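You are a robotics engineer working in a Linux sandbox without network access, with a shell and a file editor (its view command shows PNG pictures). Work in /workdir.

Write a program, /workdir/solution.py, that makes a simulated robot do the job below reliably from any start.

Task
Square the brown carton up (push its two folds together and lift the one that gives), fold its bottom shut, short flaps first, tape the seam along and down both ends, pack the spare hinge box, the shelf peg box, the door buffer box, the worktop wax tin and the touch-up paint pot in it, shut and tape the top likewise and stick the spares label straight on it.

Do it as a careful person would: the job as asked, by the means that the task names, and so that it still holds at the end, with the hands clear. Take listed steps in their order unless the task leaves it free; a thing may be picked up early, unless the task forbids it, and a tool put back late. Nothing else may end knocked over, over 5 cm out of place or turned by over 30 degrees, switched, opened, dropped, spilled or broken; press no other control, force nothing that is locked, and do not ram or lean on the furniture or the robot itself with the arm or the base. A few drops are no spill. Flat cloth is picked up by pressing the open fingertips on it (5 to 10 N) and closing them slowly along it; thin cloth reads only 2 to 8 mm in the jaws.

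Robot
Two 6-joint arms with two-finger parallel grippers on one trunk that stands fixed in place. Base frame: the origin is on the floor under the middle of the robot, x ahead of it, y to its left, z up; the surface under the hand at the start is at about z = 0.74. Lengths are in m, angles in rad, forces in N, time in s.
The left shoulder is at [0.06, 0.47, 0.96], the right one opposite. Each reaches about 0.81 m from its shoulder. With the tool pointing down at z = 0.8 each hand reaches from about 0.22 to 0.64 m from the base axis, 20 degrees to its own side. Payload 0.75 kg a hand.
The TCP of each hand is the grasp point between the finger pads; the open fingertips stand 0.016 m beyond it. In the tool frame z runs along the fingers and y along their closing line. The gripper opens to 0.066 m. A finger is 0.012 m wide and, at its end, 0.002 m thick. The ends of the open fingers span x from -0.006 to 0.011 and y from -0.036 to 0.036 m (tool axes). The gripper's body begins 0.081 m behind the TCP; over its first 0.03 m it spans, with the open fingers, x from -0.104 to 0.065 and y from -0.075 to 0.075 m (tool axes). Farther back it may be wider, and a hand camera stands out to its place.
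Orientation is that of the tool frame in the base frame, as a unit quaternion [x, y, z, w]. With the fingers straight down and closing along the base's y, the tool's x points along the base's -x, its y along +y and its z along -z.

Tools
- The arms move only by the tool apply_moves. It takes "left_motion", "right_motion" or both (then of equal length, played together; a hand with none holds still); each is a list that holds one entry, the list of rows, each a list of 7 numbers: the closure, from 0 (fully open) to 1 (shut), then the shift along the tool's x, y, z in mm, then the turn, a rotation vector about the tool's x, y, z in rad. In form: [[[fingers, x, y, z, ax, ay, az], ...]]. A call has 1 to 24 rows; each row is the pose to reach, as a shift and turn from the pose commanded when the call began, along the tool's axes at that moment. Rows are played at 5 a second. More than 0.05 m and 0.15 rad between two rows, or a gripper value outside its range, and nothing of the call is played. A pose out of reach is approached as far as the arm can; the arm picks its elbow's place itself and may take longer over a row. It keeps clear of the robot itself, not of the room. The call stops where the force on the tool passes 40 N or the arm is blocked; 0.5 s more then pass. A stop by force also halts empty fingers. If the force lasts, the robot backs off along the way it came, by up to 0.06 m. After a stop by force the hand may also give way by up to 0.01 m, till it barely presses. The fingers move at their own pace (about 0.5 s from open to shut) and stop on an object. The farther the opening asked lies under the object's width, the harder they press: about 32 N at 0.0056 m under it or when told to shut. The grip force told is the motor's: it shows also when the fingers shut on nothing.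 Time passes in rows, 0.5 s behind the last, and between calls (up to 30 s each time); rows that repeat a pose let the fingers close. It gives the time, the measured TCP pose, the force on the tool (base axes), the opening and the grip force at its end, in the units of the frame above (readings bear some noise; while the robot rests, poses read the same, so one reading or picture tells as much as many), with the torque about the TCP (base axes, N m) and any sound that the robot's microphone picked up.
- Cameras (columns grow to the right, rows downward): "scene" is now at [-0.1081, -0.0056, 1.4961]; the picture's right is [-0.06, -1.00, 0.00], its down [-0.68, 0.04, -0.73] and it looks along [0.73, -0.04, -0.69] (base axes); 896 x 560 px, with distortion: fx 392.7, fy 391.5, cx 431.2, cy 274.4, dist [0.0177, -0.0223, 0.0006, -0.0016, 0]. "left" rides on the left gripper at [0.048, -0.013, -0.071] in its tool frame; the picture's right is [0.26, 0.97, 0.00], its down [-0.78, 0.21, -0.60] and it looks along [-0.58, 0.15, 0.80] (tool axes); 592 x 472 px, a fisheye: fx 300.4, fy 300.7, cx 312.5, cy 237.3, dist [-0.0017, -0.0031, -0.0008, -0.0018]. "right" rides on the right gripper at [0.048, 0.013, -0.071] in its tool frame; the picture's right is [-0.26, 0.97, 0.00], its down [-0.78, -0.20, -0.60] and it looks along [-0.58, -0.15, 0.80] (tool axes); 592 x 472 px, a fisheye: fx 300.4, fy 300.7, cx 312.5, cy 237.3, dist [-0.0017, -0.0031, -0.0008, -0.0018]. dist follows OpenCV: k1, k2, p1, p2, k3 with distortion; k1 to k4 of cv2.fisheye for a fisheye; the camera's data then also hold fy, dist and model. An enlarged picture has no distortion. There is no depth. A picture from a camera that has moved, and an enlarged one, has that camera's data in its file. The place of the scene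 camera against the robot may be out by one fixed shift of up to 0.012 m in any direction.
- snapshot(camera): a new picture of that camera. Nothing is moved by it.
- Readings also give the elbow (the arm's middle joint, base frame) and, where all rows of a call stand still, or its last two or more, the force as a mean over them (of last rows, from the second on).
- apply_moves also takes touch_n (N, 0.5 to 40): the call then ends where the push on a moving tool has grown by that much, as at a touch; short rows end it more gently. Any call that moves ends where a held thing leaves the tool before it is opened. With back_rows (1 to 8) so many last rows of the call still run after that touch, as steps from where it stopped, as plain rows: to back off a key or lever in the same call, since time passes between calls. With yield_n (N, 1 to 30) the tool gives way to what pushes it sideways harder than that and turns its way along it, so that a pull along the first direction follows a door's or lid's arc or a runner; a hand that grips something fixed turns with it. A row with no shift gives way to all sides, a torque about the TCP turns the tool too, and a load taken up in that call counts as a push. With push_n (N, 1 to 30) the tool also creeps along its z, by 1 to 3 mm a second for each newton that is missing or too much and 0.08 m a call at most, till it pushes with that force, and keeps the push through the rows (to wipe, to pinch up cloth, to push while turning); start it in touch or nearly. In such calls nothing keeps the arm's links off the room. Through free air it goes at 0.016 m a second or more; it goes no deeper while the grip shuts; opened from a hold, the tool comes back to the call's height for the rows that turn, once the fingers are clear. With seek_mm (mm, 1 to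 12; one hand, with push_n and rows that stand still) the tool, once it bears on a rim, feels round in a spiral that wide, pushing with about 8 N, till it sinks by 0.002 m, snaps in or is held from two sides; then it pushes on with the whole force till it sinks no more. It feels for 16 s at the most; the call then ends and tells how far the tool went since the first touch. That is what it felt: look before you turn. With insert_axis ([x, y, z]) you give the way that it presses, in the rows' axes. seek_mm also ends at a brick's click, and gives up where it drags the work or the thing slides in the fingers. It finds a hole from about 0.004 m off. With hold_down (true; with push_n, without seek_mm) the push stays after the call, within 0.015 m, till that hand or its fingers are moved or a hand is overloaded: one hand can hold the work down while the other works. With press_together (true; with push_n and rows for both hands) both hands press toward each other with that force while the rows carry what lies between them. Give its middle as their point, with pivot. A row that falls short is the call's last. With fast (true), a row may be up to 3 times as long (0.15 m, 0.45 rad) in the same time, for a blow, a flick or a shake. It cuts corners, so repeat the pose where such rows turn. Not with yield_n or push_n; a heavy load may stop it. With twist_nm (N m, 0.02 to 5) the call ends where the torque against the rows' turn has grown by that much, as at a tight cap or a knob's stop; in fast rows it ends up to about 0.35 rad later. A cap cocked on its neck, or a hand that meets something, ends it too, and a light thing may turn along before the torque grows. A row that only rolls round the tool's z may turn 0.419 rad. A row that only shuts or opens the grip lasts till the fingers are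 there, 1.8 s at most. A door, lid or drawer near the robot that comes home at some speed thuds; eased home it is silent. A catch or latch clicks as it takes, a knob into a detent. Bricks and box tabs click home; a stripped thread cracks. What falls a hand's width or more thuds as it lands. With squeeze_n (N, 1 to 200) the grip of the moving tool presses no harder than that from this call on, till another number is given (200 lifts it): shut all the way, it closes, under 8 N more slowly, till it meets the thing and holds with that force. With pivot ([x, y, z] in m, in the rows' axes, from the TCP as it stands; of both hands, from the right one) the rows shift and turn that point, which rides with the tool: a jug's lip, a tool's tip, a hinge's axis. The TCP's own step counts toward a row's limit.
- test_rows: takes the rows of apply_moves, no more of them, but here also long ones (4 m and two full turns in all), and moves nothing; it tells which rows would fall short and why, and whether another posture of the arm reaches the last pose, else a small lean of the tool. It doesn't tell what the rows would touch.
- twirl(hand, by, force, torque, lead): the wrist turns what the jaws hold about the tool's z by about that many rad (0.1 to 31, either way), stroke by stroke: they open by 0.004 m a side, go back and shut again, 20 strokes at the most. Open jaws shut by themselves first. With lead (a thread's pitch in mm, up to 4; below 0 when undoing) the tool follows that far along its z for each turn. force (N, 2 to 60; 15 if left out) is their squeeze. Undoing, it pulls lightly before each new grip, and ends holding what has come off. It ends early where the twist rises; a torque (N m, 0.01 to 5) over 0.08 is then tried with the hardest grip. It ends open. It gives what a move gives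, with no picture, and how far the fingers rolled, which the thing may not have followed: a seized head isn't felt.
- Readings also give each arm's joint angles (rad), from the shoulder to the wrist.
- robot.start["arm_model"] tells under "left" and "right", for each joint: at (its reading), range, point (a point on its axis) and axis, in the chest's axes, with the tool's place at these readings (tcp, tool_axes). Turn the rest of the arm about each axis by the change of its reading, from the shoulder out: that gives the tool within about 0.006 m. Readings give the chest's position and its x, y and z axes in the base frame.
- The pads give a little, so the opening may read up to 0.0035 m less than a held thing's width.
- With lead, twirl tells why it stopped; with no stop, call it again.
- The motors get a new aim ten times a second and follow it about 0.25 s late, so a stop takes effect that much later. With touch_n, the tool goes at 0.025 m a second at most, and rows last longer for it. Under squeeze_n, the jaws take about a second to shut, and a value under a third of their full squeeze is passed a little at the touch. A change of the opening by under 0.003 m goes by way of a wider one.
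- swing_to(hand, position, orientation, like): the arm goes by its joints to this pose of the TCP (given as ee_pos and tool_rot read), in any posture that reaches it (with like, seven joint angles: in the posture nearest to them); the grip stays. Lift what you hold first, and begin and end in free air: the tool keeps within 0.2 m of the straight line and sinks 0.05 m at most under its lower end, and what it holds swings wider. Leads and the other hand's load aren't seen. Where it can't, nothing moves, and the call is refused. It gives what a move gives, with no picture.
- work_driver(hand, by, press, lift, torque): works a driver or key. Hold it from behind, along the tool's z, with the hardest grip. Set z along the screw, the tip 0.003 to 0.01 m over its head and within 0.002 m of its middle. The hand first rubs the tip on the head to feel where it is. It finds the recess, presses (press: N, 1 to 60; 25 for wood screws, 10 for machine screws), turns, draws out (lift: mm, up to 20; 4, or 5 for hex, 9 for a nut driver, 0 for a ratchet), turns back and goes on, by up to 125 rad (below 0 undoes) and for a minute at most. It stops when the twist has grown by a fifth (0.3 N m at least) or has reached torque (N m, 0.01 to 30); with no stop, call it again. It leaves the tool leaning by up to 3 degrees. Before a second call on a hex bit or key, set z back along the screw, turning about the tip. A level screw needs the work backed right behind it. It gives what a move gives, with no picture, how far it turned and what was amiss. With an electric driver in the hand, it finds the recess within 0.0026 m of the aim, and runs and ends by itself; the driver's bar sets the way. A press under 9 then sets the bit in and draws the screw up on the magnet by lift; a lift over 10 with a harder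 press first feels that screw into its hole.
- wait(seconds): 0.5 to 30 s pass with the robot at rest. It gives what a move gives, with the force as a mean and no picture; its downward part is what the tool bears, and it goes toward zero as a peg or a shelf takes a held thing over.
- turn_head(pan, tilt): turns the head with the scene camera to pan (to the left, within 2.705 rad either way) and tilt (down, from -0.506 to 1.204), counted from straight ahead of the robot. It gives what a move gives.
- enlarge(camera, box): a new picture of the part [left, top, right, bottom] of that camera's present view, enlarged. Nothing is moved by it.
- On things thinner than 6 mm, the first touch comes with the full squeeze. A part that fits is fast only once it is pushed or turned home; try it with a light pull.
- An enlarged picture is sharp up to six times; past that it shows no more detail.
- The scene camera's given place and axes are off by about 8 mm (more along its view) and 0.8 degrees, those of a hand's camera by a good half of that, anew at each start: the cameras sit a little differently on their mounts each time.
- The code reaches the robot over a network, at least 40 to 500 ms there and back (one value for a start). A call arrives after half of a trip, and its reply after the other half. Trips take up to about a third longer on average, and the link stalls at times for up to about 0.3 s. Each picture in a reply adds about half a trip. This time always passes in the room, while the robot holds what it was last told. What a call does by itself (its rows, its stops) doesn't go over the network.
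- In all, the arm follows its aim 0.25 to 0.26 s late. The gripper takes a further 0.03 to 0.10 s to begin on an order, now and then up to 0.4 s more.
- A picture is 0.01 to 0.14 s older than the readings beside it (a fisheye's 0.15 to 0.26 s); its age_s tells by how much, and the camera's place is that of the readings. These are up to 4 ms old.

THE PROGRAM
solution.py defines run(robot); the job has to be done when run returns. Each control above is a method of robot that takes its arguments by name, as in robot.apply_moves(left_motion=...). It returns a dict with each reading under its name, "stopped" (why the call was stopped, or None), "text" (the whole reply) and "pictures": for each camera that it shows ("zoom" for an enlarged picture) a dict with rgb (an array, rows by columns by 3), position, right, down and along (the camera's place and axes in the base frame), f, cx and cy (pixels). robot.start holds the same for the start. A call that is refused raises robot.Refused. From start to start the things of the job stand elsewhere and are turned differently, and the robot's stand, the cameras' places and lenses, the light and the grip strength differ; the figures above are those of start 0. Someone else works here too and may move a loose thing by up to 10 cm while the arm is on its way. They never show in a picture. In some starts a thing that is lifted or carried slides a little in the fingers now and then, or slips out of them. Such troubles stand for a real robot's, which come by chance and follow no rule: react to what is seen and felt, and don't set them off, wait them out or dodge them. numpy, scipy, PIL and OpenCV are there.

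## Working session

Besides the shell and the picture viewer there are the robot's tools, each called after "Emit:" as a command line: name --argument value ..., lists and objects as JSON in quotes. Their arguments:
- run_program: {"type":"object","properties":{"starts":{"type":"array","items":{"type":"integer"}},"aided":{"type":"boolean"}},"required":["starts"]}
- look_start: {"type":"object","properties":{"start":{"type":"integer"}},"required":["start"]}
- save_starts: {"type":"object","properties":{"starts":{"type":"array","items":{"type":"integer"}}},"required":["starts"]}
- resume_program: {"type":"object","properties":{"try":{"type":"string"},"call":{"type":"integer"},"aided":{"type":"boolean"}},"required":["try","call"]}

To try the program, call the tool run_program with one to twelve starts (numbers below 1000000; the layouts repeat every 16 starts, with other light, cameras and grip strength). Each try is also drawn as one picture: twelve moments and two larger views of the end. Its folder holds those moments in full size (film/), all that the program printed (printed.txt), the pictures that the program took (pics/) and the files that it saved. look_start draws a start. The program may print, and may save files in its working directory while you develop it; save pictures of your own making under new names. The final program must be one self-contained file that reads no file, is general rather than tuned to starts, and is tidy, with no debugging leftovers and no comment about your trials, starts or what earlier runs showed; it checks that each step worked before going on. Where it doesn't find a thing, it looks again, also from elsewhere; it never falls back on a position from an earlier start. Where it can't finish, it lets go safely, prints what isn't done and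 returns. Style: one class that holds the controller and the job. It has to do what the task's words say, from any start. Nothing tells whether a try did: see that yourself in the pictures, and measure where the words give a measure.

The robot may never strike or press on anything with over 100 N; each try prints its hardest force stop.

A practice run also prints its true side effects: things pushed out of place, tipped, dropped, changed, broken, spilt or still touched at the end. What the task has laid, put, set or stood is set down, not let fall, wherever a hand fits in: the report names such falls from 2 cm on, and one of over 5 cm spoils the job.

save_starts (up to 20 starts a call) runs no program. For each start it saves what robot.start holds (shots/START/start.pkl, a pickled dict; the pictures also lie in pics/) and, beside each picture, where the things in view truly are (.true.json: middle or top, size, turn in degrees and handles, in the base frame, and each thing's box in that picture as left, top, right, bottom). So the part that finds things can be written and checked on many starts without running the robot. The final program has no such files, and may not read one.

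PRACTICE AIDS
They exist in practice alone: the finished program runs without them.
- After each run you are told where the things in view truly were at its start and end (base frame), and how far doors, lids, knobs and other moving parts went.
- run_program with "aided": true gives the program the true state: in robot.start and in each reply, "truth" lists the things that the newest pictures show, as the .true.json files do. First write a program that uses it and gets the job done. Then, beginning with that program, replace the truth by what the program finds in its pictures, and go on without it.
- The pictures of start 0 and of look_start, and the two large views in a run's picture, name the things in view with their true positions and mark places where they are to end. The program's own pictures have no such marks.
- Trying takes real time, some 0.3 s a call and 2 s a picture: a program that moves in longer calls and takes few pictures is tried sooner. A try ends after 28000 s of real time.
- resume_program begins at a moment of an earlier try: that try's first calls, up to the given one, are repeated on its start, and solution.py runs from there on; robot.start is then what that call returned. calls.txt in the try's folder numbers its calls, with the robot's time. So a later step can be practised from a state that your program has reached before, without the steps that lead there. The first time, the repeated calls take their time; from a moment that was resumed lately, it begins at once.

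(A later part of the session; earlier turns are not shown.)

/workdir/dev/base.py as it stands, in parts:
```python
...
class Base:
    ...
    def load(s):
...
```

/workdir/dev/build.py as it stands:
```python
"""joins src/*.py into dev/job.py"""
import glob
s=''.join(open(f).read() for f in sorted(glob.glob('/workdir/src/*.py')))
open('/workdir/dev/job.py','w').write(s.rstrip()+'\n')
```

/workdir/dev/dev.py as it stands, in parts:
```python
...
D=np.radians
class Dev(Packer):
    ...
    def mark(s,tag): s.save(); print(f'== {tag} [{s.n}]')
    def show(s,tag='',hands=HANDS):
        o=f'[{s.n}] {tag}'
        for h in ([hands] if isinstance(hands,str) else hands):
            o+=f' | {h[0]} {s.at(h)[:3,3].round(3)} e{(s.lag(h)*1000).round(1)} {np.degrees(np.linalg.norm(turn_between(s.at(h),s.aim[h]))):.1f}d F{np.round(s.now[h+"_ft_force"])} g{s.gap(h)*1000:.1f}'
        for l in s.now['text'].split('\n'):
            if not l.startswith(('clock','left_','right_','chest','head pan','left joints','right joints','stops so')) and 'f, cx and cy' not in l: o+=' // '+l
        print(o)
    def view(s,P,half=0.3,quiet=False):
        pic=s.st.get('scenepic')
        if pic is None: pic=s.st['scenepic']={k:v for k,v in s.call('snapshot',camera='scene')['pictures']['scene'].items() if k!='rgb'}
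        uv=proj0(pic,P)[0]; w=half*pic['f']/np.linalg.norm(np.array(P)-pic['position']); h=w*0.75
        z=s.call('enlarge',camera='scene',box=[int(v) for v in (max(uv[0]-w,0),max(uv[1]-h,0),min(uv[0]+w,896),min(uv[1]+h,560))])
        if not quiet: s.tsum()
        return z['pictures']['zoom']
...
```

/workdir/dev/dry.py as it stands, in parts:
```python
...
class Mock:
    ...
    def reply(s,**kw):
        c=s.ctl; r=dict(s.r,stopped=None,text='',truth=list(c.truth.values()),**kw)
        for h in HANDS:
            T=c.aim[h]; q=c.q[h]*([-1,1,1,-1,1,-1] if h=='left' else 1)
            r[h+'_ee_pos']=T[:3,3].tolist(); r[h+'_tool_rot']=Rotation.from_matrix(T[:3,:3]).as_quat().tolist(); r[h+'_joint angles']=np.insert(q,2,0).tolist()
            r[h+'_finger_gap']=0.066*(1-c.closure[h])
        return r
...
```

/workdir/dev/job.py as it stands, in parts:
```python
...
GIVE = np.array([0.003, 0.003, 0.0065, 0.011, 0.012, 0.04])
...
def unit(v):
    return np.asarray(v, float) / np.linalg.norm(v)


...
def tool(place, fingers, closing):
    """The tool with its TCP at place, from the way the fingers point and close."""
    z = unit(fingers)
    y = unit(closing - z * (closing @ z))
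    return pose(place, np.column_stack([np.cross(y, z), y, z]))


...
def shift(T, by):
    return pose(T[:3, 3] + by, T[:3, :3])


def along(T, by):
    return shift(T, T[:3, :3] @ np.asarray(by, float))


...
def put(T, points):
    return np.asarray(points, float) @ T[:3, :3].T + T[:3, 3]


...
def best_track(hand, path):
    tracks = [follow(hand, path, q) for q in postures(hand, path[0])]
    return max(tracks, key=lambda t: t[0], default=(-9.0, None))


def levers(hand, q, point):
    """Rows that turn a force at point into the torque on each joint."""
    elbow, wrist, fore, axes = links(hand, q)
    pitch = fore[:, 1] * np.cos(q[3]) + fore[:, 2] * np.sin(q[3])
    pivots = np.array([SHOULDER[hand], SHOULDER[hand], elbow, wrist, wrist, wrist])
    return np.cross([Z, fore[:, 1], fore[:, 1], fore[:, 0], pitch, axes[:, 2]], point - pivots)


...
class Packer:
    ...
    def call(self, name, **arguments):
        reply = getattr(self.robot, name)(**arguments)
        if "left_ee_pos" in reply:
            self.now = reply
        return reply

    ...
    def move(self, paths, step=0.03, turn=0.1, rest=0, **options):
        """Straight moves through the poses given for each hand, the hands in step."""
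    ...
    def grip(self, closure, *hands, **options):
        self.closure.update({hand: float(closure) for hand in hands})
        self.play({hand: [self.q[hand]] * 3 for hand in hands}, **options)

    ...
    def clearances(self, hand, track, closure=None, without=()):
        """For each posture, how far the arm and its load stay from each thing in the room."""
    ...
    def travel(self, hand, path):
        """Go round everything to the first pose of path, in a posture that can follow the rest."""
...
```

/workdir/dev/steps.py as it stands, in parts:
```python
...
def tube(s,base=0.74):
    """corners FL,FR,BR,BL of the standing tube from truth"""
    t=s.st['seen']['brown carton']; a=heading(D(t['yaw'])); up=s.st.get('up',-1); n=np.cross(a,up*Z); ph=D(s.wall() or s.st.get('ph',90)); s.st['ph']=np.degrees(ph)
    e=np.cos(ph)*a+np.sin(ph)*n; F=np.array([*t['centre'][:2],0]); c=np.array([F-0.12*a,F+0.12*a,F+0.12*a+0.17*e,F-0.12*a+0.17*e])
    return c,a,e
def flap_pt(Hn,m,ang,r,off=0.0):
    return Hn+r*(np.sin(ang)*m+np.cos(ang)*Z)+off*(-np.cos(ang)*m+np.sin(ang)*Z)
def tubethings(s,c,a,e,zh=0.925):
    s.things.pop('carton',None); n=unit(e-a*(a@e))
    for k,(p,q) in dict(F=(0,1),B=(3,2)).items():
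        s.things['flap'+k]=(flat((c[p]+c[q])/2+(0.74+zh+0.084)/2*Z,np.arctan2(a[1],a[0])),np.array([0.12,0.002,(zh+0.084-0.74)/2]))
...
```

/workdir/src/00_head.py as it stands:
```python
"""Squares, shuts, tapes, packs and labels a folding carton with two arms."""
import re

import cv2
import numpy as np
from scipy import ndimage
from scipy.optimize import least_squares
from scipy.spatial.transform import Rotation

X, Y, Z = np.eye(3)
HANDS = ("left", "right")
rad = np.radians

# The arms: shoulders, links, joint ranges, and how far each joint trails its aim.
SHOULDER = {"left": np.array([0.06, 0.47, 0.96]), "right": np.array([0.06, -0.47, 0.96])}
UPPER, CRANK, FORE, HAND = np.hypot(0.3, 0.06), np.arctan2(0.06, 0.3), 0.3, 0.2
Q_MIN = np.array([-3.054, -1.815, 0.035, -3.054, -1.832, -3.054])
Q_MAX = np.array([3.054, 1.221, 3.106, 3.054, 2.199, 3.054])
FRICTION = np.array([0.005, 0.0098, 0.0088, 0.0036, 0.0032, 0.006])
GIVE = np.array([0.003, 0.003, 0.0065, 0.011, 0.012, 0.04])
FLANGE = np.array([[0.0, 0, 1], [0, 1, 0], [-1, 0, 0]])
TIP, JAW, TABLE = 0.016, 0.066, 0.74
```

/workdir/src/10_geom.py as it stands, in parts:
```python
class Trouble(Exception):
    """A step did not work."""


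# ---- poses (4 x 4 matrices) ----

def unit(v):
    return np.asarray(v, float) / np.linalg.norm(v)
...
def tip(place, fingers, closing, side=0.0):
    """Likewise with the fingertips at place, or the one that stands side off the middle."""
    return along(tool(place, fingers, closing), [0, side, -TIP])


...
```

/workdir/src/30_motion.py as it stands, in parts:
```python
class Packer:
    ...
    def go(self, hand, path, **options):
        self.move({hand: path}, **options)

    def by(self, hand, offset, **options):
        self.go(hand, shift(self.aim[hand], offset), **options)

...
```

Emit:
resume_program --try "043_start13" --call 182 --aided true

```text
start 13: the program crashed; ended at 511 s after 21 calls; force stops 0; side effects: spares carton back bottom is still touched; spares carton front bottom is still touched; picture: runs/044_start13/film.png
truly, at the start (base frame, m): brown carton middle [0.487, -0.142, 0.742], turned -112.0 degrees; spare hinge box middle [0.392, 0.192, 0.757], turned 100.0 degrees; brown carton inside top [0.445, -0.126, 0.828], turned -112.0 degrees; shelf peg box middle [0.338, 0.027, 0.753], turned -52.0 degrees; door buffer box middle [0.494, 0.179, 0.755], turned -62.0 degrees; worktop wax tin middle [0.37, 0.286, 0.753], turned -118.0 degrees; touch-up paint pot middle [0.48, 0.069, 0.765], turned -167.0 degrees; spares label middle [0.609, 0.121, 0.815], turned -94.0 degrees; brown carton left bottom flap middle [0.416, -0.076, 0.749], turned to 0.0 degrees (shut 90.0, open 0.0); brown carton front bottom flap middle [0.399, -0.107, 0.742], turned to 0.0 degrees (shut 90.0, open 0.0); brown carton back bottom flap middle [0.337, -0.265, 0.752], turned to 0.0 degrees (shut 90.0, open 0.0); brown carton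 left wall middle [0.499, -0.109, 0.749], turned to 2.0 degrees (shut 90.0, open 0.0); label feeder middle [0.635, 0.119, 0.777], turned -94.0 degrees; brown carton back wall middle [0.424, -0.3, 0.752], turned to 178.0 degrees (shut 90.0, open 0.0); brown carton left top flap middle [0.583, -0.143, 0.749], turned to 0.0 degrees (shut 90.0, open 0.0); brown carton front top flap middle [0.574, -0.177, 0.742], turned to 0.0 degrees (shut 90.0, open 0.0)
truly, at the end (base frame, m): brown carton middle [0.446, -0.153, 0.876], turned -146.0 degrees; spare hinge box middle [0.392, 0.192, 0.757], turned 100.0 degrees; brown carton inside top [0.495, -0.224, 0.921], turned -146.0 degrees; shelf peg box middle [0.338, 0.027, 0.753], turned -52.0 degrees; door buffer box middle [0.494, 0.179, 0.755], turned -62.0 degrees; worktop wax tin middle [0.37, 0.286, 0.753], turned -118.0 degrees; touch-up paint pot middle [0.479, 0.074, 0.765], turned -164.0 degrees; spares label middle [0.609, 0.121, 0.815], turned -94.0 degrees; brown carton back bottom flap middle [0.545, -0.294, 0.97], turned to 2.3 degrees (shut 90.0, open 0.0); brown carton front bottom flap middle [0.448, -0.155, 0.97], turned to 3.8 degrees (shut 90.0, open 0.0); brown carton back wall middle [0.545, -0.295, 0.876], turned to 89.4 degrees (shut 90.0, open 0.0); brown carton right bottom flap middle [0.429, -0.269, 0.936], turned to 72.8 degrees (shut 90.0, open 0.0); brown carton left bottom flap middle [0.572, -0.173, 0.954], turned to 44.7 degrees (shut 90.0, open 0.0); brown carton right wall middle [0.395, -0.293, 0.876], turned to 90.6 degrees (shut 90.0, open 0.0); brown carton left wall middle [0.597, -0.156, 0.876], turned to 90.6 degrees (shut 90.0, open 0.0); brown carton back top flap middle [0.543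, -0.292, 0.783], turned to 5.5 degrees (shut 90.0, open 0.0)
truly, parts that move: brown carton left bottom flap turns from 90 (shut) to 0 (open) degrees: 0 at the start, -0.2 to 88.3 on the way, 44.7 at the end; brown carton front bottom flap turns from 90 (shut) to 0 (open) degrees: 0 at the start, -4.3 to 4.2 on the way, 3.8 at the end; brown carton back bottom flap turns from 90 (shut) to 0 (open) degrees: 0 at the start, -1.6 to 4.2 on the way, 2.3 at the end; brown carton left wall turns from 90 (shut) to 0 (open) degrees: 2 at the start, 2 to 90.9 on the way, 90.6 at the end; brown carton back wall turns from 90 (shut) to 0 (open) degrees: 178 at the start, 89.1 to 178 on the way, 89.4 at the end; brown carton left top flap turns from 90 (shut) to 0 (open) degrees: 0 at the start, -0.9 to 0 on the way, -0.8 at the end; brown carton front top flap turns from 90 (shut) to 0 (open) degrees: 0 at the start, -1.2 to 0.4 on the way, 0.3 at the end; brown carton right bottom flap turns from 90 (shut) to 0 (open) degrees: 40 at the start, 40 to 120.9 on the way, 72.8 at the end
   T[183] wall 87.3 | bot L0.5 R72.9 F-0.6 B-1.4 | top R0.7 | ([0.431, -0.119, 0.876], -144.0, 90)
[185] touch | r [ 0.587 -0.11   1.02 ] e[0.2 1.6 7.6] 1.0d F[ 1. -0.  4.] g0.1
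[186] k5 | r [ 0.554 -0.13   1.009] e[ 0.7  3.8 10.7] 1.6d F[-0. -0.  4.] g0.1
   T[187] wall 87.3 | bot L26.6 R72.9 F-0.3 B-1.4 | top L-0.9 | ([0.43, -0.119, 0.876], -144.0, 90)
[188] k8 | r [ 0.531 -0.147  0.981] e[1.1 1.8 7. ] 1.4d F[-1. -1.  2.] g0.1
   T[189] wall 87.3 | bot L58.5 R72.9 F-0.3 B-1.4 | top L-0.9 | ([0.43, -0.119, 0.876], -144.0, 90)
[190] k12 | r [ 0.525 -0.152  0.944] e[ 1.   0.4 10. ] 1.2d F[1. 1. 7.] g0.1
   T[191] wall 87.8 | bot L88.3 R72.8 F-0.7 B-1.4 | top L-0.9 F0.4 | ([0.43, -0.12, 0.876], -144.0, 90)
== far down [191]
   T[194] wall 87.3 | bot L44.6 R72.8 F-0.7 B-1.4 | top L-0.8 | ([0.43, -0.119, 0.876], -144.0, 90)
== shorts [194]
== long ready [198]
[199] k2 | l [ 0.425 -0.113  1.006] e[-0.9  0.7  6.9] 0.7d F[-7. 11.  1.] g0.0 | r [ 0.53  -0.284  1.   ] e[  9.7 -17.5  -2.4] 2.2d F[ 8. -5. -0.] g0.1
   T[200] wall 88.8 | bot L44.7 R72.8 F2.2 B4.2 | top B2.1 | ([0.435, -0.125, 0.878], -146.0, 91)
[201] k4 | l [ 0.431 -0.132  1.008] e[-7.7 -2.  14. ] 0.8d F[-14.  20.   5.] g0.0 | r [ 0.537 -0.3    0.998] e[ 28.7 -50.1   1.4] 7.1d F[ 17. -15.   3.] g0.1
   T[202] wall 90.9 | bot L44.7 R72.8 F4.2 B2.3 | top B10.5 | ([0.438, -0.14, 0.879], -146.0, 91)
Traceback (most recent call last):
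  File "solution.py", line 17, in run
    s.move({'left':L[k-1:k+1],'right':R[k-1:k+1]},step=0.008); s.show(f'k{k}'); s.view(V,0.25)
    ~~~~~~^^^^^^^^^^^^^^^^^^^^^^^^^^^^^^^^^^^^^^^^^^^^^^^^^^^
  File "/workdir/dev/job.py", line 294, in move
    self.play({h: t[1:] + t[-1:] * rest for h, t in tracks.items()}, **options)
    ~~~~~~~~~^^^^^^^^^^^^^^^^^^^^^^^^^^^^^^^^^^^^^^^^^^^^^^^^^^^^^^^^^^^^^^^^^^
  File "/workdir/dev/job.py", line 279, in play
    raise Trouble("a move fell short: " + (reply["stopped"] or "out of reach"))
job.Trouble: a move fell short: stopped in row 4 (right hand): the arm was blocked; the commanded pose is now the measured one
```

```bash
cd /workdir; python3 dev/mont.py last -8 4 400
```

```text
/workdir/runs/044_start13 8 (1600, 502)
```

View /workdir/tmp/m.png

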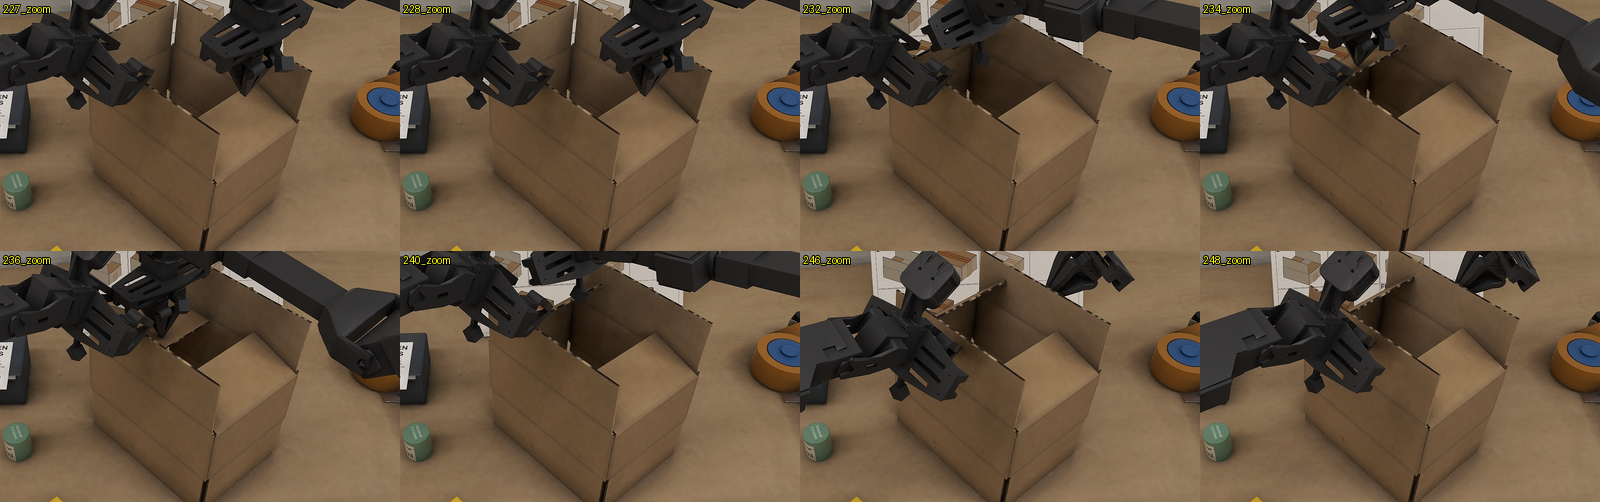

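```bash
cd /workdir; cat > solution.py <<'E'
import sys; sys.path.insert(0,'/workdir/dev')
from steps import *
def run(robot):
    s=Dev(robot,('044',194)); V=[0.45,-0.2,0.9]; s.view(V,0.25)
    c,a,e=tube(s); tubethings(s,c,a,e); m=-unit(a-e*(a@e)); Hn=c[1]+0.045*e+0.925*Z
    z=-Z*np.cos(D(25))-e*np.sin(D(25))
    def T(x,dz,g):
        o=tip(Hn+(x-g/2)*m+dz*Z,z,m)
        return o if o[:3,0]@e>0 else tip(Hn+(x-g/2)*m+dz*Z,z,-m)
    P=[T(0.05,0.06,0.066),T(0.055,0.0,0.066),T(0.055,-0.025,0.066)]
    s.grip(0,'right'); s.travel('right',P); s.go('right',P[1:],step=0.008); s.show('in','right'); s.view(V,0.25)
    for g in (0.045,0.03,0.022,0.016):
        s.closure['right']=1-g/0.066; s.go('right',T(g-0.003,-0.025,g),step=0.003,rest=2); s.show(f'g{g}','right'); s.view(V,0.25)
    s.call('wait',seconds=10); s.view(V,0.25)
    s.grip(0.5,'right'); s.by('right',0.1*Z); s.view(V,0.25); s.mark('creased')
E
python3 dev/dry.py 13 r
```

```text
dry ok 212 0.1 s
```

Emit:
resume_program --try "044_start13" --call 194 --aided true

```text
start 13: the program crashed; ended at 510 s after 10 calls; force stops 0; side effects: spares carton right is still touched; spares carton right bottom is still touched; picture: runs/045_start13/film.png
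truly, at the start (base frame, m): brown carton middle [0.487, -0.142, 0.742], turned -112.0 degrees; spare hinge box middle [0.392, 0.192, 0.757], turned 100.0 degrees; brown carton inside top [0.445, -0.126, 0.828], turned -112.0 degrees; shelf peg box middle [0.338, 0.027, 0.753], turned -52.0 degrees; door buffer box middle [0.494, 0.179, 0.755], turned -62.0 degrees; worktop wax tin middle [0.37, 0.286, 0.753], turned -118.0 degrees; touch-up paint pot middle [0.48, 0.069, 0.765], turned -167.0 degrees; spares label middle [0.609, 0.121, 0.815], turned -94.0 degrees; brown carton left bottom flap middle [0.416, -0.076, 0.749], turned to 0.0 degrees (shut 90.0, open 0.0); brown carton front bottom flap middle [0.399, -0.107, 0.742], turned to 0.0 degrees (shut 90.0, open 0.0); brown carton back bottom flap middle [0.337, -0.265, 0.752], turned to 0.0 degrees (shut 90.0, open 0.0); brown carton left wall middle [0.499, -0.109, 0.749], turned to 2.0 degrees (shut 90.0, open 0.0); label feeder middle [0.635, 0.119, 0.777], turned -94.0 degrees; brown carton back wall middle [0.424, -0.3, 0.752], turned to 178.0 degrees (shut 90.0, open 0.0); brown carton left top flap middle [0.583, -0.143, 0.749], turned to 0.0 degrees (shut 90.0, open 0.0); brown carton front top flap middle [0.574, -0.177, 0.742], turned to 0.0 degrees (shut 90.0, open 0.0)
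truly, at the end (base frame, m): brown carton middle [0.431, -0.117, 0.876], turned -144.0 degrees; spare hinge box middle [0.392, 0.192, 0.757], turned 100.0 degrees; brown carton inside top [0.482, -0.188, 0.921], turned -144.0 degrees; shelf peg box middle [0.338, 0.027, 0.753], turned -52.0 degrees; door buffer box middle [0.494, 0.179, 0.755], turned -62.0 degrees; worktop wax tin middle [0.37, 0.286, 0.753], turned -118.0 degrees; touch-up paint pot middle [0.479, 0.074, 0.765], turned -164.0 degrees; spares label middle [0.609, 0.121, 0.815], turned -94.0 degrees; brown carton right bottom flap middle [0.399, -0.249, 0.888], turned to 145.3 degrees (shut 90.0, open 0.0); brown carton right wall middle [0.379, -0.262, 0.876], turned to 86.0 degrees (shut 90.0, open 0.0); brown carton front bottom flap middle [0.431, -0.117, 0.97], turned to -0.9 degrees (shut 90.0, open 0.0); brown carton right top flap middle [0.379, -0.262, 0.787], turned to 0.7 degrees (shut 90.0, open 0.0); brown carton left bottom flap middle [0.55, -0.136, 0.954], turned to 44.4 degrees (shut 90.0, open 0.0); brown carton back wall middle [0.523, -0.264, 0.876], turned to 94.0 degrees (shut 90.0, open 0.0); brown carton back bottom flap middle [0.524, -0.265, 0.97], turned to -1.4 degrees (shut 90.0, open 0.0); brown carton front top flap middle [0.431, -0.117, 0.783], turned to 0.4 degrees (shut 90.0, open 0.0)
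truly, parts that move: brown carton left bottom flap turns from 90 (shut) to 0 (open) degrees: 0 at the start, -0.2 to 88.3 on the way, 44.4 at the end; brown carton front bottom flap turns from 90 (shut) to 0 (open) degrees: 0 at the start, -0.9 to 0 on the way, -0.9 at the end; brown carton back bottom flap turns from 90 (shut) to 0 (open) degrees: 0 at the start, -1.4 to 0 on the way, -1.4 at the end; brown carton left wall turns from 90 (shut) to 0 (open) degrees: 2 at the start, 2 to 87.8 on the way, 87.3 at the end; brown carton back wall turns from 90 (shut) to 0 (open) degrees: 178 at the start, 92.2 to 178 on the way, 94 at the end; brown carton left top flap turns from 90 (shut) to 0 (open) degrees: 0 at the start, -0.9 to 0 on the way, -0.8 at the end; brown carton front top flap turns from 90 (shut) to 0 (open) degrees: 0 at the start, 0 to 0.4 on the way, 0.4 at the end; brown carton right bottom flap turns from 90 (shut) to 0 (open) degrees: 72.9 at the start, 72.8 to 145.3 on the way, 145.3 at the end
   T[195] wall 87.3 | bot L44.6 R72.8 F-0.7 B-1.4 | top L-0.8 | ([0.43, -0.119, 0.876], -144.0, 90)
[198] in | r [ 0.381 -0.22   0.916] e[0.9 0.4 1.5] 0.6d F[1. 0. 4.] g66.2
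   T[199] wall 87.7 | bot L44.6 R118.8 F-0.7 B-1.4 | top R0.7 F0.3 | ([0.43, -0.119, 0.876], -145.0, 90)
[200] g0.045 | r [ 0.379 -0.221  0.916] e[1.1 1.1 1.5] 0.6d F[3. 1. 0.] g46.3
   T[201] wall 87.3 | bot L44.5 R124.6 F-0.7 B-1.4 | top R0.7 F0.3 | ([0.43, -0.119, 0.876], -145.0, 90)
[202] g0.03 | r [ 0.372 -0.225  0.916] e[0.8 1.1 1.8] 0.8d F[3. 2. 1.] g30.3
   T[203] wall 86.7 | bot L44.4 R136.9 F-0.7 B-1.4 | top R0.7 F0.3 | ([0.431, -0.119, 0.876], -145.0, 90)
Traceback (most recent call last):
  File "solution.py", line 13, in run
    s.closure['right']=1-g/0.066; s.go('right',T(g-0.003,-0.025,g),step=0.003,rest=2); s.show(f'g{g}','right'); s.view(V,0.25)
                                  ~~~~^^^^^^^^^^^^^^^^^^^^^^^^^^^^^^^^^^^^^^^^^^^^^^^
  File "/workdir/dev/job.py", line 297, in go
    self.move({hand: path}, **options)
    ~~~~~~~~~^^^^^^^^^^^^^^^^^^^^^^^^^
  File "/workdir/dev/job.py", line 294, in move
    self.play({h: t[1:] + t[-1:] * rest for h, t in tracks.items()}, **options)
    ~~~~~~~~~^^^^^^^^^^^^^^^^^^^^^^^^^^^^^^^^^^^^^^^^^^^^^^^^^^^^^^^^^^^^^^^^^^
  File "/workdir/dev/job.py", line 279, in play
    raise Trouble("a move fell short: " + (reply["stopped"] or "out of reach"))
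job.Trouble: a move fell short: stopped in row 4 (right hand): the held thing left the tool; the commanded pose is now the measured one
```

```bash
cd /workdir; python3 dev/mont.py last -8 4 400
```

```text
/workdir/runs/045_start13 5 (1600, 502)
```

View /workdir/tmp/m.png

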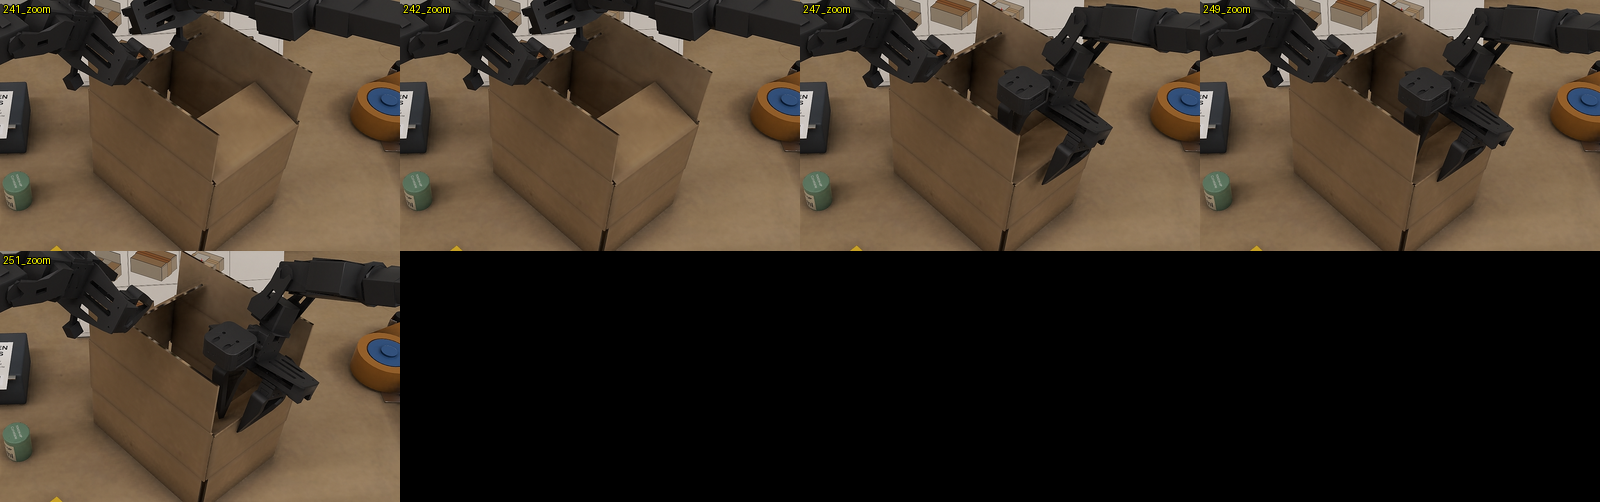

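```bash
cd /workdir; python3 - <<'E'
p='src/10_geom.py'; t=open(p).read()
p='src/00_head.py'; t=open(p).read()
t=t.replace('''    """A step did not work."""
''','''    """A step did not work."""


class Slip(Trouble):
    """What a hand held has left it."""
''') if 'A step did not' in t else t
open(p,'w').write(t)
p='src/10_geom.py'; t=open(p).read()
if 'A step did not' in t: t=t.replace('''    """A step did not work."""
''','''    """A step did not work."""


class Slip(Trouble):
    """What a hand held has left it."""
''')
open(p,'w').write(t)
p='src/30_motion.py'; t=open(p).read()
t=t.replace('''                raise Trouble("a move fell short: " + (reply["stopped"] or "out of reach"))''','''                why = reply["stopped"] or "out of reach"
                raise (Slip if "left the tool" in why else Trouble)("a move fell short: " + why)''')
open(p,'w').write(t)
E
cat > solution.py <<'E'
import sys; sys.path.insert(0,'/workdir/dev')
from steps import *
def run(robot):
    s=Dev(robot,('045',203)); V=[0.45,-0.2,0.9]
    c,a,e=tube(s); m=-unit(a-e*(a@e))
    s.closure['right']=1-0.014/0.066
    try: s.by('right',-0.008*m,step=0.003,rest=2)
    except Slip: print('slip'); s.grip(s.closure['right'],'right')
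    s.show('crease','right'); s.call('wait',seconds=10); s.view(V,0.25)
    s.grip(0.5,'right'); s.by('right',0.1*Z); s.view(V,0.25); s.mark('creased')
    c,a,e=tube(s); tubethings(s,c,a,e); m=unit(a-e*(a@e)); n=np.cross(a,-Z); Hn=c[0]+0.125*e+0.925*Z
    z=unit(-Z-0.25*m); w=np.cross(Z,-m)
    P=[tip(Hn+x*m+h*Z,z,w) for x,h in ((0.03,0.11),(0.03,0.05),(0.03,-0.006))]
    s.grip(1,'right'); s.travel('right',P); s.go('right',P[1:],step=0.012); s.show('far held','right'); s.view(V,0.25)
    HF=c[0]+0.035*a+0.929*Z
    def LP(Hn,m,el0,el1,f,r0=0.072,r1=0.055): return [tip(flap_pt(Hn,m,D(t),r0+(r1-r0)*min(t,45)/45,off),f*np.cos(D(el))-Z*np.sin(D(el)),np.cross(Z,f)) for t,off,el in [(0,0.03,el0)]+[(t,0.004,el0+(el1-el0)*t/90) for t in range(0,101,10)]]
    L=LP(HF,n,32,38,n); s.grip(1,'left'); s.travel('left',L); s.mark('F ready')
    for k0,k in ((1,4),(4,7),(7,12)):
        s.go('left',L[k0:k],step=0.008); s.show(f'k{k}'); s.view(V,0.25)
    s.mark('F down')
E
python3 dev/dry.py 13 r
```

```text
e | r [ 0.365 -0.23   0.915] e[0. 0. 0.] 0.0d F[-0. -1.  0.] g14.0 // 
   T[206] wall 86.7 | bot L44.4 R136.9 F-0.7 B-1.4 | top R0.7 F0.3 | ([0.431, -0.119, 0.876], -145.0, 90)
   T[209] wall 86.7 | bot L44.4 R136.9 F-0.7 B-1.4 | top R0.7 F0.3 | ([0.431, -0.119, 0.876], -145.0, 90)
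== creased [209]

Traceback (most recent call last):
  File "/workdir/dev/dry.py", line 37, in <module>
    with contextlib.redirect_stdout(o): runpy.run_path('/workdir/solution.py')['run'](m)
  File "/workdir/solution.py", line 14, in run
    s.grip(1,'right'); s.travel('right',P); s.go('right',P[1:],step=0.012); s.show('far held','right'); s.view(V,0.25)
  File "/workdir/dev/job.py", line 365, in travel
    raise Trouble(f"the {hand} hand cannot reach {path[0][:3, 3].round(2)}")
job.Trouble: the right hand cannot reach [ 0.57 -0.17  1.05]
```

```bash
cd /workdir; cat >> dev/steps.py <<'E'
def farcrease(Hn,m,e,tilt=30,side=33):
    """poses by the place of the inner fingertip"""
    z=unit(-Z-np.tan(D(tilt))*m-np.tan(D(side))*e); T=tool([0,0,0],z,m)
    if T[:3,0]@e<0: T=tool([0,0,0],z,-m)
    y=T[:3,1]*np.sign(T[:3,1]@m)
    return lambda x,h,g=0.066: shift(T,Hn+x*m+h*Z-0.016*z-y*g/2)
E
cat > solution.py <<'E'
import sys; sys.path.insert(0,'/workdir/dev')
from steps import *
def run(robot):
    s=Dev(robot,('045',203)); V=[0.45,-0.2,0.9]
    c,a,e=tube(s); m=-unit(a-e*(a@e))
    s.closure['right']=1-0.014/0.066
    try: s.by('right',-0.008*m,step=0.003,rest=2)
    except Slip: print('slip'); s.grip(s.closure['right'],'right')
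    s.show('crease','right'); s.call('wait',seconds=10); s.view(V,0.25)
    s.grip(0.5,'right'); s.by('right',0.1*Z); s.view(V,0.25); s.mark('creased')
    s.travel('left',along(s.aim['left'],[0,0,-0.1]))
    c,a,e=tube(s); tubethings(s,c,a,e); m=unit(a-e*(a@e)); n=np.cross(a,-Z); Hn=c[0]+0.04*e+0.925*Z
    T=farcrease(Hn,m,e); P=[T(0.04,0.09),T(0.04,0.05),T(0.045,0),T(0.04,-0.028)]
    s.grip(0,'right'); print('# gaps',s.clearances('right',best_track('right',P)[1]).min(axis=0)[-3:])
    s.travel('right',P); s.go('right',P[1:],step=0.008); s.show('in','right'); s.view(V,0.25); s.mark('in')
    for g,x in ((0.045,0.028),(0.03,0.018),(0.024,0.012)):
        s.closure['right']=1-g/0.066
        try: s.go('right',T(x,-0.028,g),step=0.003,rest=2)
        except Slip: print('slip'); s.go('right',T(x,-0.028,g),step=0.003,rest=2)
        s.show(f'g{g}','right'); s.view(V,0.25)
    s.call('wait',seconds=10); s.view(V,0.25)
    s.grip(0.3,'right'); s.go('right',T(0.04,0.09)); s.view(V,0.25); s.mark('far creased')
E
python3 dev/dry.py 13 r
```

```text
dry ok 225 0.1 s
# gaps [0.0211 0.0144 0.0755]
```

Emit:
resume_program --try "045_start13" --call 203 --aided true

```text
start 13: the program ran to its end; ended at 556 s after 25 calls; force stops 0; side effects: none; picture: runs/046_start13/film.png
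truly, at the start (base frame, m): brown carton middle [0.487, -0.142, 0.742], turned -112.0 degrees; spare hinge box middle [0.392, 0.192, 0.757], turned 100.0 degrees; brown carton inside top [0.445, -0.126, 0.828], turned -112.0 degrees; shelf peg box middle [0.338, 0.027, 0.753], turned -52.0 degrees; door buffer box middle [0.494, 0.179, 0.755], turned -62.0 degrees; worktop wax tin middle [0.37, 0.286, 0.753], turned -118.0 degrees; touch-up paint pot middle [0.48, 0.069, 0.765], turned -167.0 degrees; spares label middle [0.609, 0.121, 0.815], turned -94.0 degrees; brown carton left bottom flap middle [0.416, -0.076, 0.749], turned to 0.0 degrees (shut 90.0, open 0.0); brown carton front bottom flap middle [0.399, -0.107, 0.742], turned to 0.0 degrees (shut 90.0, open 0.0); brown carton back bottom flap middle [0.337, -0.265, 0.752], turned to 0.0 degrees (shut 90.0, open 0.0); brown carton left wall middle [0.499, -0.109, 0.749], turned to 2.0 degrees (shut 90.0, open 0.0); label feeder middle [0.635, 0.119, 0.777], turned -94.0 degrees; brown carton back wall middle [0.424, -0.3, 0.752], turned to 178.0 degrees (shut 90.0, open 0.0); brown carton left top flap middle [0.583, -0.143, 0.749], turned to 0.0 degrees (shut 90.0, open 0.0); brown carton front top flap middle [0.574, -0.177, 0.742], turned to 0.0 degrees (shut 90.0, open 0.0)
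truly, at the end (base frame, m): brown carton middle [0.433, -0.109, 0.876], turned -146.0 degrees; spare hinge box middle [0.392, 0.192, 0.757], turned 100.0 degrees; brown carton inside top [0.481, -0.181, 0.921], turned -146.0 degrees; shelf peg box middle [0.338, 0.027, 0.753], turned -52.0 degrees; door buffer box middle [0.494, 0.179, 0.755], turned -62.0 degrees; worktop wax tin middle [0.37, 0.286, 0.753], turned -118.0 degrees; touch-up paint pot middle [0.479, 0.074, 0.765], turned -164.0 degrees; spares label middle [0.609, 0.121, 0.815], turned -94.0 degrees; brown carton left bottom flap middle [0.543, -0.138, 0.922], turned to 92.1 degrees (shut 90.0, open 0.0); brown carton front bottom flap middle [0.433, -0.108, 0.97], turned to -0.9 degrees (shut 90.0, open 0.0); brown carton left wall middle [0.58, -0.115, 0.876], turned to 87.7 degrees (shut 90.0, open 0.0); brown carton back bottom flap middle [0.524, -0.257, 0.97], turned to -1.3 degrees (shut 90.0, open 0.0); brown carton right bottom flap middle [0.414, -0.228, 0.923], turned to 89.9 degrees (shut 90.0, open 0.0); brown carton back wall middle [0.524, -0.257, 0.876], turned to 92.3 degrees (shut 90.0, open 0.0); brown carton left top flap middle [0.58, -0.115, 0.787], turned to -0.8 degrees (shut 90.0, open 0.0); brown carton right wall middle [0.377, -0.25, 0.876], turned to 87.7 degrees (shut 90.0, open 0.0)
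truly, parts that move: brown carton left bottom flap turns from 90 (shut) to 0 (open) degrees: 0 at the start, 0 to 144.9 on the way, 92.1 at the end; brown carton front bottom flap turns from 90 (shut) to 0 (open) degrees: 0 at the start, -1 to 0 on the way, -0.9 at the end; brown carton back bottom flap turns from 90 (shut) to 0 (open) degrees: 0 at the start, -1.4 to 0 on the way, -1.3 at the end; brown carton left wall turns from 90 (shut) to 0 (open) degrees: 2 at the start, 2 to 87.7 on the way, 87.7 at the end; brown carton back wall turns from 90 (shut) to 0 (open) degrees: 178 at the start, 92.3 to 178 on the way, 92.3 at the end; brown carton left top flap turns from 90 (shut) to 0 (open) degrees: 0 at the start, -0.8 to 0 on the way, -0.8 at the end; brown carton front top flap turns from 90 (shut) to 0 (open) degrees: 0 at the start, 0 to 1.6 on the way, 1.6 at the end; brown carton right bottom flap turns from 90 (shut) to 0 (open) degrees: 72.8 at the start, 72.8 to 157.6 on the way, 89.9 at the end
slip
[205] crease | r [ 0.372 -0.225  0.917] e[-0.1  0.1  0.7] 0.1d F[-2. -1. -1.] g15.4
   T[207] wall 86.0 | bot L44.4 R156.1 F-0.8 B-1.3 | top R0.7 F0.4 | ([0.438, -0.113, 0.878], -145.0, 90)
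   T[210] wall 87.0 | bot L44.3 R131.9 F-0.8 B-1.3 | top R0.7 | ([0.431, -0.116, 0.876], -144.0, 90)
== creased [210]
# gaps [0.0214 0.0141 0.0731]
[216] in | r [ 0.546 -0.101  0.93 ] e[1.9 0.9 9.1] 1.4d F[0. 1. 5.] g65.8
   T[217] wall 87.7 | bot L124.4 R89.9 F-1.0 B-1.3 | top L-0.8 F0.5 | ([0.431, -0.116, 0.876], -144.0, 90)
== in [217]
[218] g0.045 | r [ 0.548 -0.098  0.927] e[ 3.6 -0.3  9.7] 1.3d F[-3. -3.  6.] g46.0
   T[219] wall 87.7 | bot L128.6 R89.9 F-0.9 B-1.3 | top L-0.8 F0.5 | ([0.436, -0.111, 0.878], -146.0, 90)
[220] g0.03 | r [ 0.552 -0.096  0.928] e[ 5.7 -1.1 13.3] 1.7d F[-3. -3.  7.] g32.4
   T[221] wall 87.7 | bot L137.8 R89.9 F-0.9 B-1.3 | top L-0.8 F0.9 | ([0.434, -0.111, 0.878], -146.0, 90)
[222] g0.024 | r [ 0.554 -0.094  0.928] e[ 5.5 -2.  14.5] 1.8d F[-2. -4.  7.] g26.8
   T[223] wall 87.7 | bot L144.4 R89.9 F-0.9 B-1.3 | top L-0.8 F1.3 | ([0.433, -0.11, 0.878], -146.0, 90)
   T[225] wall 87.7 | bot L144.9 R89.9 F-0.9 B-1.3 | top L-0.8 F1.5 | ([0.433, -0.11, 0.878], -146.0, 90)
   T[228] wall 87.7 | bot L92.1 R89.9 F-0.9 B-1.3 | top L-0.8 | ([0.433, -0.109, 0.876], -146.0, 90)
== far creased [228]
```

```bash
cd /workdir; python3 dev/mont.py last -8 4 400
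```

```text
/workdir/runs/046_start13 8 (1600, 502)
```

View /workdir/tmp/m.png

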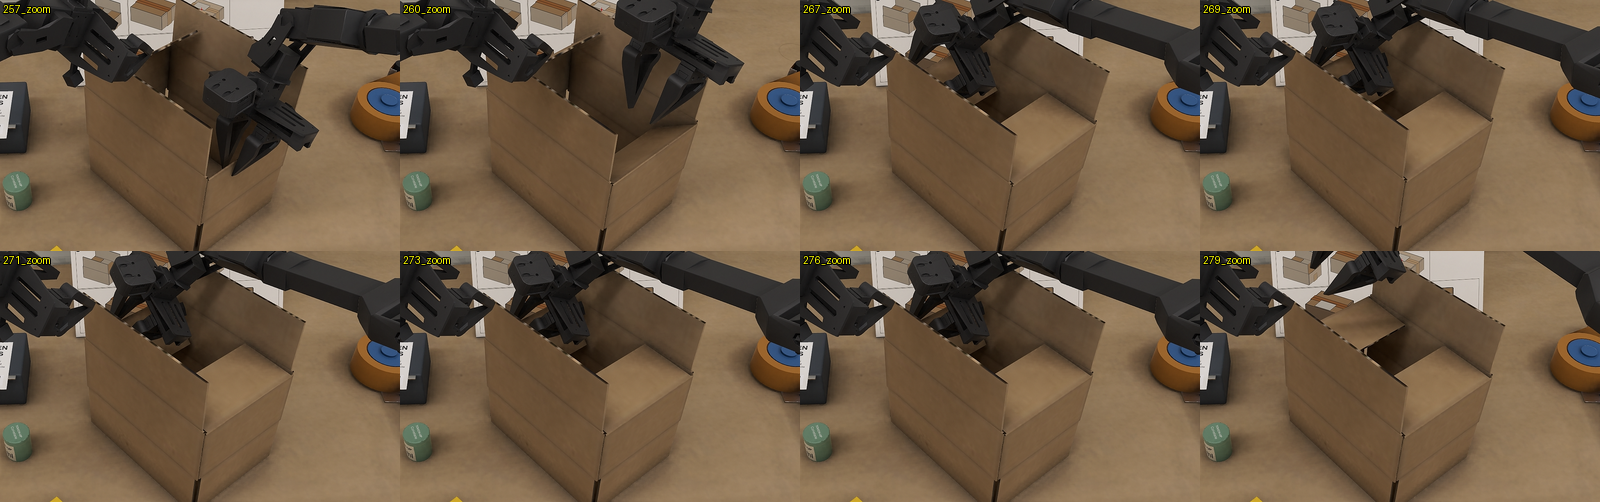

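```bash
cd /workdir; cat > solution.py <<'E'
import sys; sys.path.insert(0,'/workdir/dev')
from steps import *
def run(robot):
    s=Dev(robot,('046',228)); V=[0.45,-0.2,0.9]; s.view(V,0.25)
    c,a,e=tube(s); tubethings(s,c,a,e); n=np.cross(a,-Z); HF=(c[0]+c[1])/2+0.929*Z; HB=(c[2]+c[3])/2+0.929*Z
    def LP(Hn,m,el0,el1,f): return [tip(flap_pt(Hn,m,D(t),0.062,off),f*np.cos(D(el))-Z*np.sin(D(el)),np.cross(Z,f)) for t,off,el in [(0,0.035,el0)]+[(t,0.002,el0+(el1-el0)*t/90) for t in range(0,101,10)]]
    L=LP(HF,n,32,38,n); R=LP(HB,-n,45,55,unit(-n-0.6*a)); s.grip(1,'left','right')
    s.travel('left',L); s.travel('right',R); s.mark('long ready')
    for k0,k in ((1,4),(4,7),(7,10),(10,12)):
        s.move({'left':L[k0:k],'right':R[k0:k]},step=0.008); s.show(f'k{k}'); s.view(V,0.25)
    s.mark('long down')
E
python3 dev/dry.py 13 r
```

```text
dry ok 240 0.2 s
```

Emit:
resume_program --try "046_start13" --call 228 --aided true

```text
start 13: the program ran to its end; ended at 571 s after 12 calls; force stops 0; side effects: spares carton back bottom is still touched; spares carton front bottom is still touched; picture: runs/047_start13/film.png
truly, at the start (base frame, m): brown carton middle [0.487, -0.142, 0.742], turned -112.0 degrees; spare hinge box middle [0.392, 0.192, 0.757], turned 100.0 degrees; brown carton inside top [0.445, -0.126, 0.828], turned -112.0 degrees; shelf peg box middle [0.338, 0.027, 0.753], turned -52.0 degrees; door buffer box middle [0.494, 0.179, 0.755], turned -62.0 degrees; worktop wax tin middle [0.37, 0.286, 0.753], turned -118.0 degrees; touch-up paint pot middle [0.48, 0.069, 0.765], turned -167.0 degrees; spares label middle [0.609, 0.121, 0.815], turned -94.0 degrees; brown carton left bottom flap middle [0.416, -0.076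, 0.749], turned to 0.0 degrees (shut 90.0, open 0.0); brown carton front bottom flap middle [0.399, -0.107, 0.742], turned to 0.0 degrees (shut 90.0, open 0.0); brown carton back bottom flap middle [0.337, -0.265, 0.752], turned to 0.0 degrees (shut 90.0, open 0.0); brown carton left wall middle [0.499, -0.109, 0.749], turned to 2.0 degrees (shut 90.0, open 0.0); label feeder middle [0.635, 0.119, 0.777], turned -94.0 degrees; brown carton back wall middle [0.424, -0.3, 0.752], turned to 178.0 degrees (shut 90.0, open 0.0); brown carton left top flap middle [0.583, -0.143, 0.749], turned to 0.0 degrees (shut 90.0, open 0.0); brown carton front top flap middle [0.574, -0.177, 0.742], turned to 0.0 degrees (shut 90.0, open 0.0)
truly, at the end (base frame, m): brown carton middle [0.433, -0.104, 0.876], turned -147.0 degrees; spare hinge box middle [0.392, 0.192, 0.757], turned 100.0 degrees; brown carton inside top [0.48, -0.176, 0.921], turned -147.0 degrees; shelf peg box middle [0.338, 0.027, 0.753], turned -52.0 degrees; door buffer box middle [0.494, 0.179, 0.755], turned -62.0 degrees; worktop wax tin middle [0.37, 0.286, 0.753], turned -118.0 degrees; touch-up paint pot middle [0.479, 0.074, 0.765], turned -164.0 degrees; spares label middle [0.609, 0.121, 0.815], turned -94.0 degrees; brown carton back bottom flap middle [0.5, -0.216, 0.927], turned to 90.3 degrees (shut 90.0, open 0.0); brown carton front bottom flap middle [0.457, -0.14, 0.93], turned to 85.5 degrees (shut 90.0, open 0.0); brown carton right bottom flap middle [0.413, -0.222, 0.923], turned to 90.0 degrees (shut 90.0, open 0.0); brown carton back wall middle [0.524, -0.252, 0.876], turned to 91.9 degrees (shut 90.0, open 0.0); brown carton left bottom flap middle [0.543, -0.134, 0.923], turned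 to 90.0 degrees (shut 90.0, open 0.0); brown carton right wall middle [0.376, -0.245, 0.876], turned to 88.1 degrees (shut 90.0, open 0.0); brown carton back top flap middle [0.524, -0.253, 0.783], turned to -1.7 degrees (shut 90.0, open 0.0); brown carton front top flap middle [0.435, -0.107, 0.783], turned to 4.7 degrees (shut 90.0, open 0.0)
truly, parts that move: brown carton left bottom flap turns from 90 (shut) to 0 (open) degrees: 0 at the start, 0 to 142.9 on the way, 90 at the end; brown carton front bottom flap turns from 90 (shut) to 0 (open) degrees: 0 at the start, -0.8 to 85.5 on the way, 85.5 at the end; brown carton back bottom flap turns from 90 (shut) to 0 (open) degrees: 0 at the start, -1.4 to 90.3 on the way, 90.3 at the end; brown carton left wall turns from 90 (shut) to 0 (open) degrees: 2 at the start, 2 to 88.1 on the way, 88.1 at the end; brown carton back wall turns from 90 (shut) to 0 (open) degrees: 178 at the start, 91.9 to 178 on the way, 91.9 at the end; brown carton left top flap turns from 90 (shut) to 0 (open) degrees: 0 at the start, -0.8 to 0 on the way, -0.8 at the end; brown carton front top flap turns from 90 (shut) to 0 (open) degrees: 0 at the start, 0 to 4.7 on the way, 4.7 at the end; brown carton right bottom flap turns from 90 (shut) to 0 (open) degrees: 133.3 at the start, 89.8 to 157.6 on the way, 90 at the end
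   T[229] wall 87.7 | bot L91.6 R89.8 F-0.8 B-1.3 | top L-0.8 | ([0.434, -0.107, 0.876], -147.0, 90)
== long ready [232]
[233] k4 | l [ 0.432 -0.112  1.002] e[-5.   0.3  5.7] 0.6d F[-6.  8.  1.] g0.1 | r [ 0.521 -0.266  0.997] e[ 10.1 -18.2  -2.5] 2.5d F[ 6. -4.  1.] g0.3
   T[234] wall 87.7 | bot L91.6 R89.8 F16.3 B10.2 | top B1.7 | ([0.436, -0.108, 0.877], -147.0, 90)
[235] k7 | l [ 0.446 -0.135  0.989] e[-6.1 -0.5  9.1] 0.7d F[-7.  9.  3.] g0.1 | r [ 0.508 -0.246  0.987] e[ 11.9 -21.1   4.3] 2.9d F[ 5. -5.  4.] g0.3
   T[236] wall 87.7 | bot L91.6 R89.8 F42.4 B37.2 | top B2.1 | ([0.436, -0.109, 0.876], -147.0, 90)
[237] k10 | l [ 0.455 -0.15   0.968] e[-5.1 -2.3 16.4] 1.5d F[-5.  9.  4.] g0.1 | r [ 0.499 -0.227  0.959] e[ 10.6 -15.3   4.7] 2.2d F[ 1. -5.  8.] g0.3
   T[238] wall 87.8 | bot L89.2 R89.8 F68.7 B79.1 | top B2.4 | ([0.437, -0.109, 0.876], -147.0, 90)
[239] k12 | l [ 0.457 -0.152  0.952] e[-3.8 -3.7 21.6] 2.1d F[-0. -0.  5.] g0.1 | r [ 0.495 -0.217  0.95 ] e[ 7.2 -6.7 16.3] 2.2d F[-4. -6. 18.] g0.3
   T[240] wall 88.1 | bot L90.0 R90.0 F85.4 B90.3 | top B-1.7 | ([0.433, -0.104, 0.876], -147.0, 90)
== long down [240]
```

```bash
cd /workdir; python3 dev/mont.py last -4 4 400
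```

```text
/workdir/runs/047_start13 4 (1600, 251)
```

View /workdir/tmp/m.png

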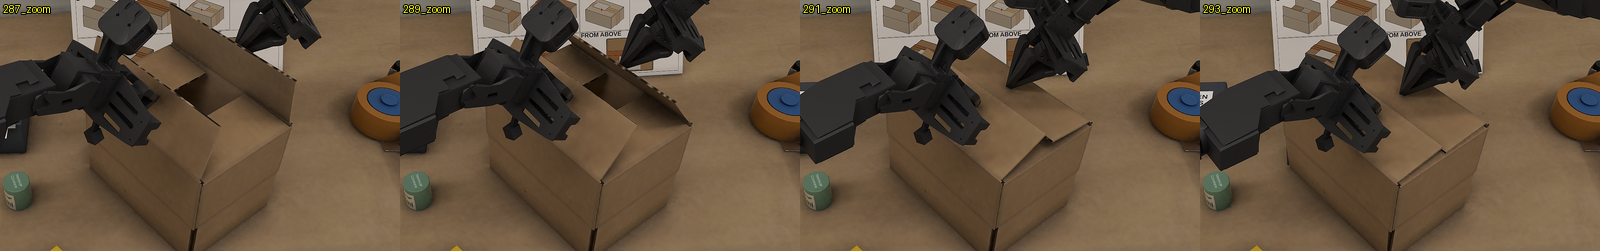

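```bash
cd /workdir; python3 - <<'E'
import sys; sys.path.insert(0,'dev')
from dev import *
def states(run):
    st={}
    with open(glob.glob(f'runs/{run}*/state.pkl')[0],'rb') as fh:
        while True:
            try: k,v=pickle.load(fh); st[k]=v
            except Exception: break
    return st
for run,k,h,F,e in (('047',239,'left',[0,0,8.5],[-3.8,-3.7,21.6]),('047',239,'right',[-4,-6,18],[7.2,-6.7,16.3]),('047',233,'right',[5,-7,1],[10.1,-18.2,-2.5]),('047',233,'left',[-5,7,1],[-5,.3,5.7]),('043',136,'left',[1,-1,10],[-.8,-4,24.6]),('044',201,'right',[17,-15,3],[28.7,-50,1.4]),('044',201,'left',[-14,20,5],[-7.7,-2,14])):
    d=pickle.loads(states(run)[k]); q=d['q'][h]; T=d['aim'][h]
    J=levers(h,q,T[:3,3]); Jt=levers(h,q,put(T,[0,0,0.016]))
    print(run,k,h,(J.T@(GIVE*(Jt@F))*1000).round(1),e)
E
```

```text
047 239 left [ 3.6 -5.5 28.5] [-3.8, -3.7, 21.6]
047 239 right [ 6.4  2.2 21.8] [7.2, -6.7, 16.3]
047 233 right [ 6.9 -7.   1.5] [10.1, -18.2, -2.5]
047 233 left [-1.7  1.6 -2.7] [-5, 0.3, 5.7]
043 136 left [ 4.4 -5.  34.4] [-0.8, -4, 24.6]
044 201 right [ 20.9 -16.1   6.5] [28.7, -50, 1.4]
044 201 left [-3.4  3.2  0.7] [-7.7, -2, 14]
```

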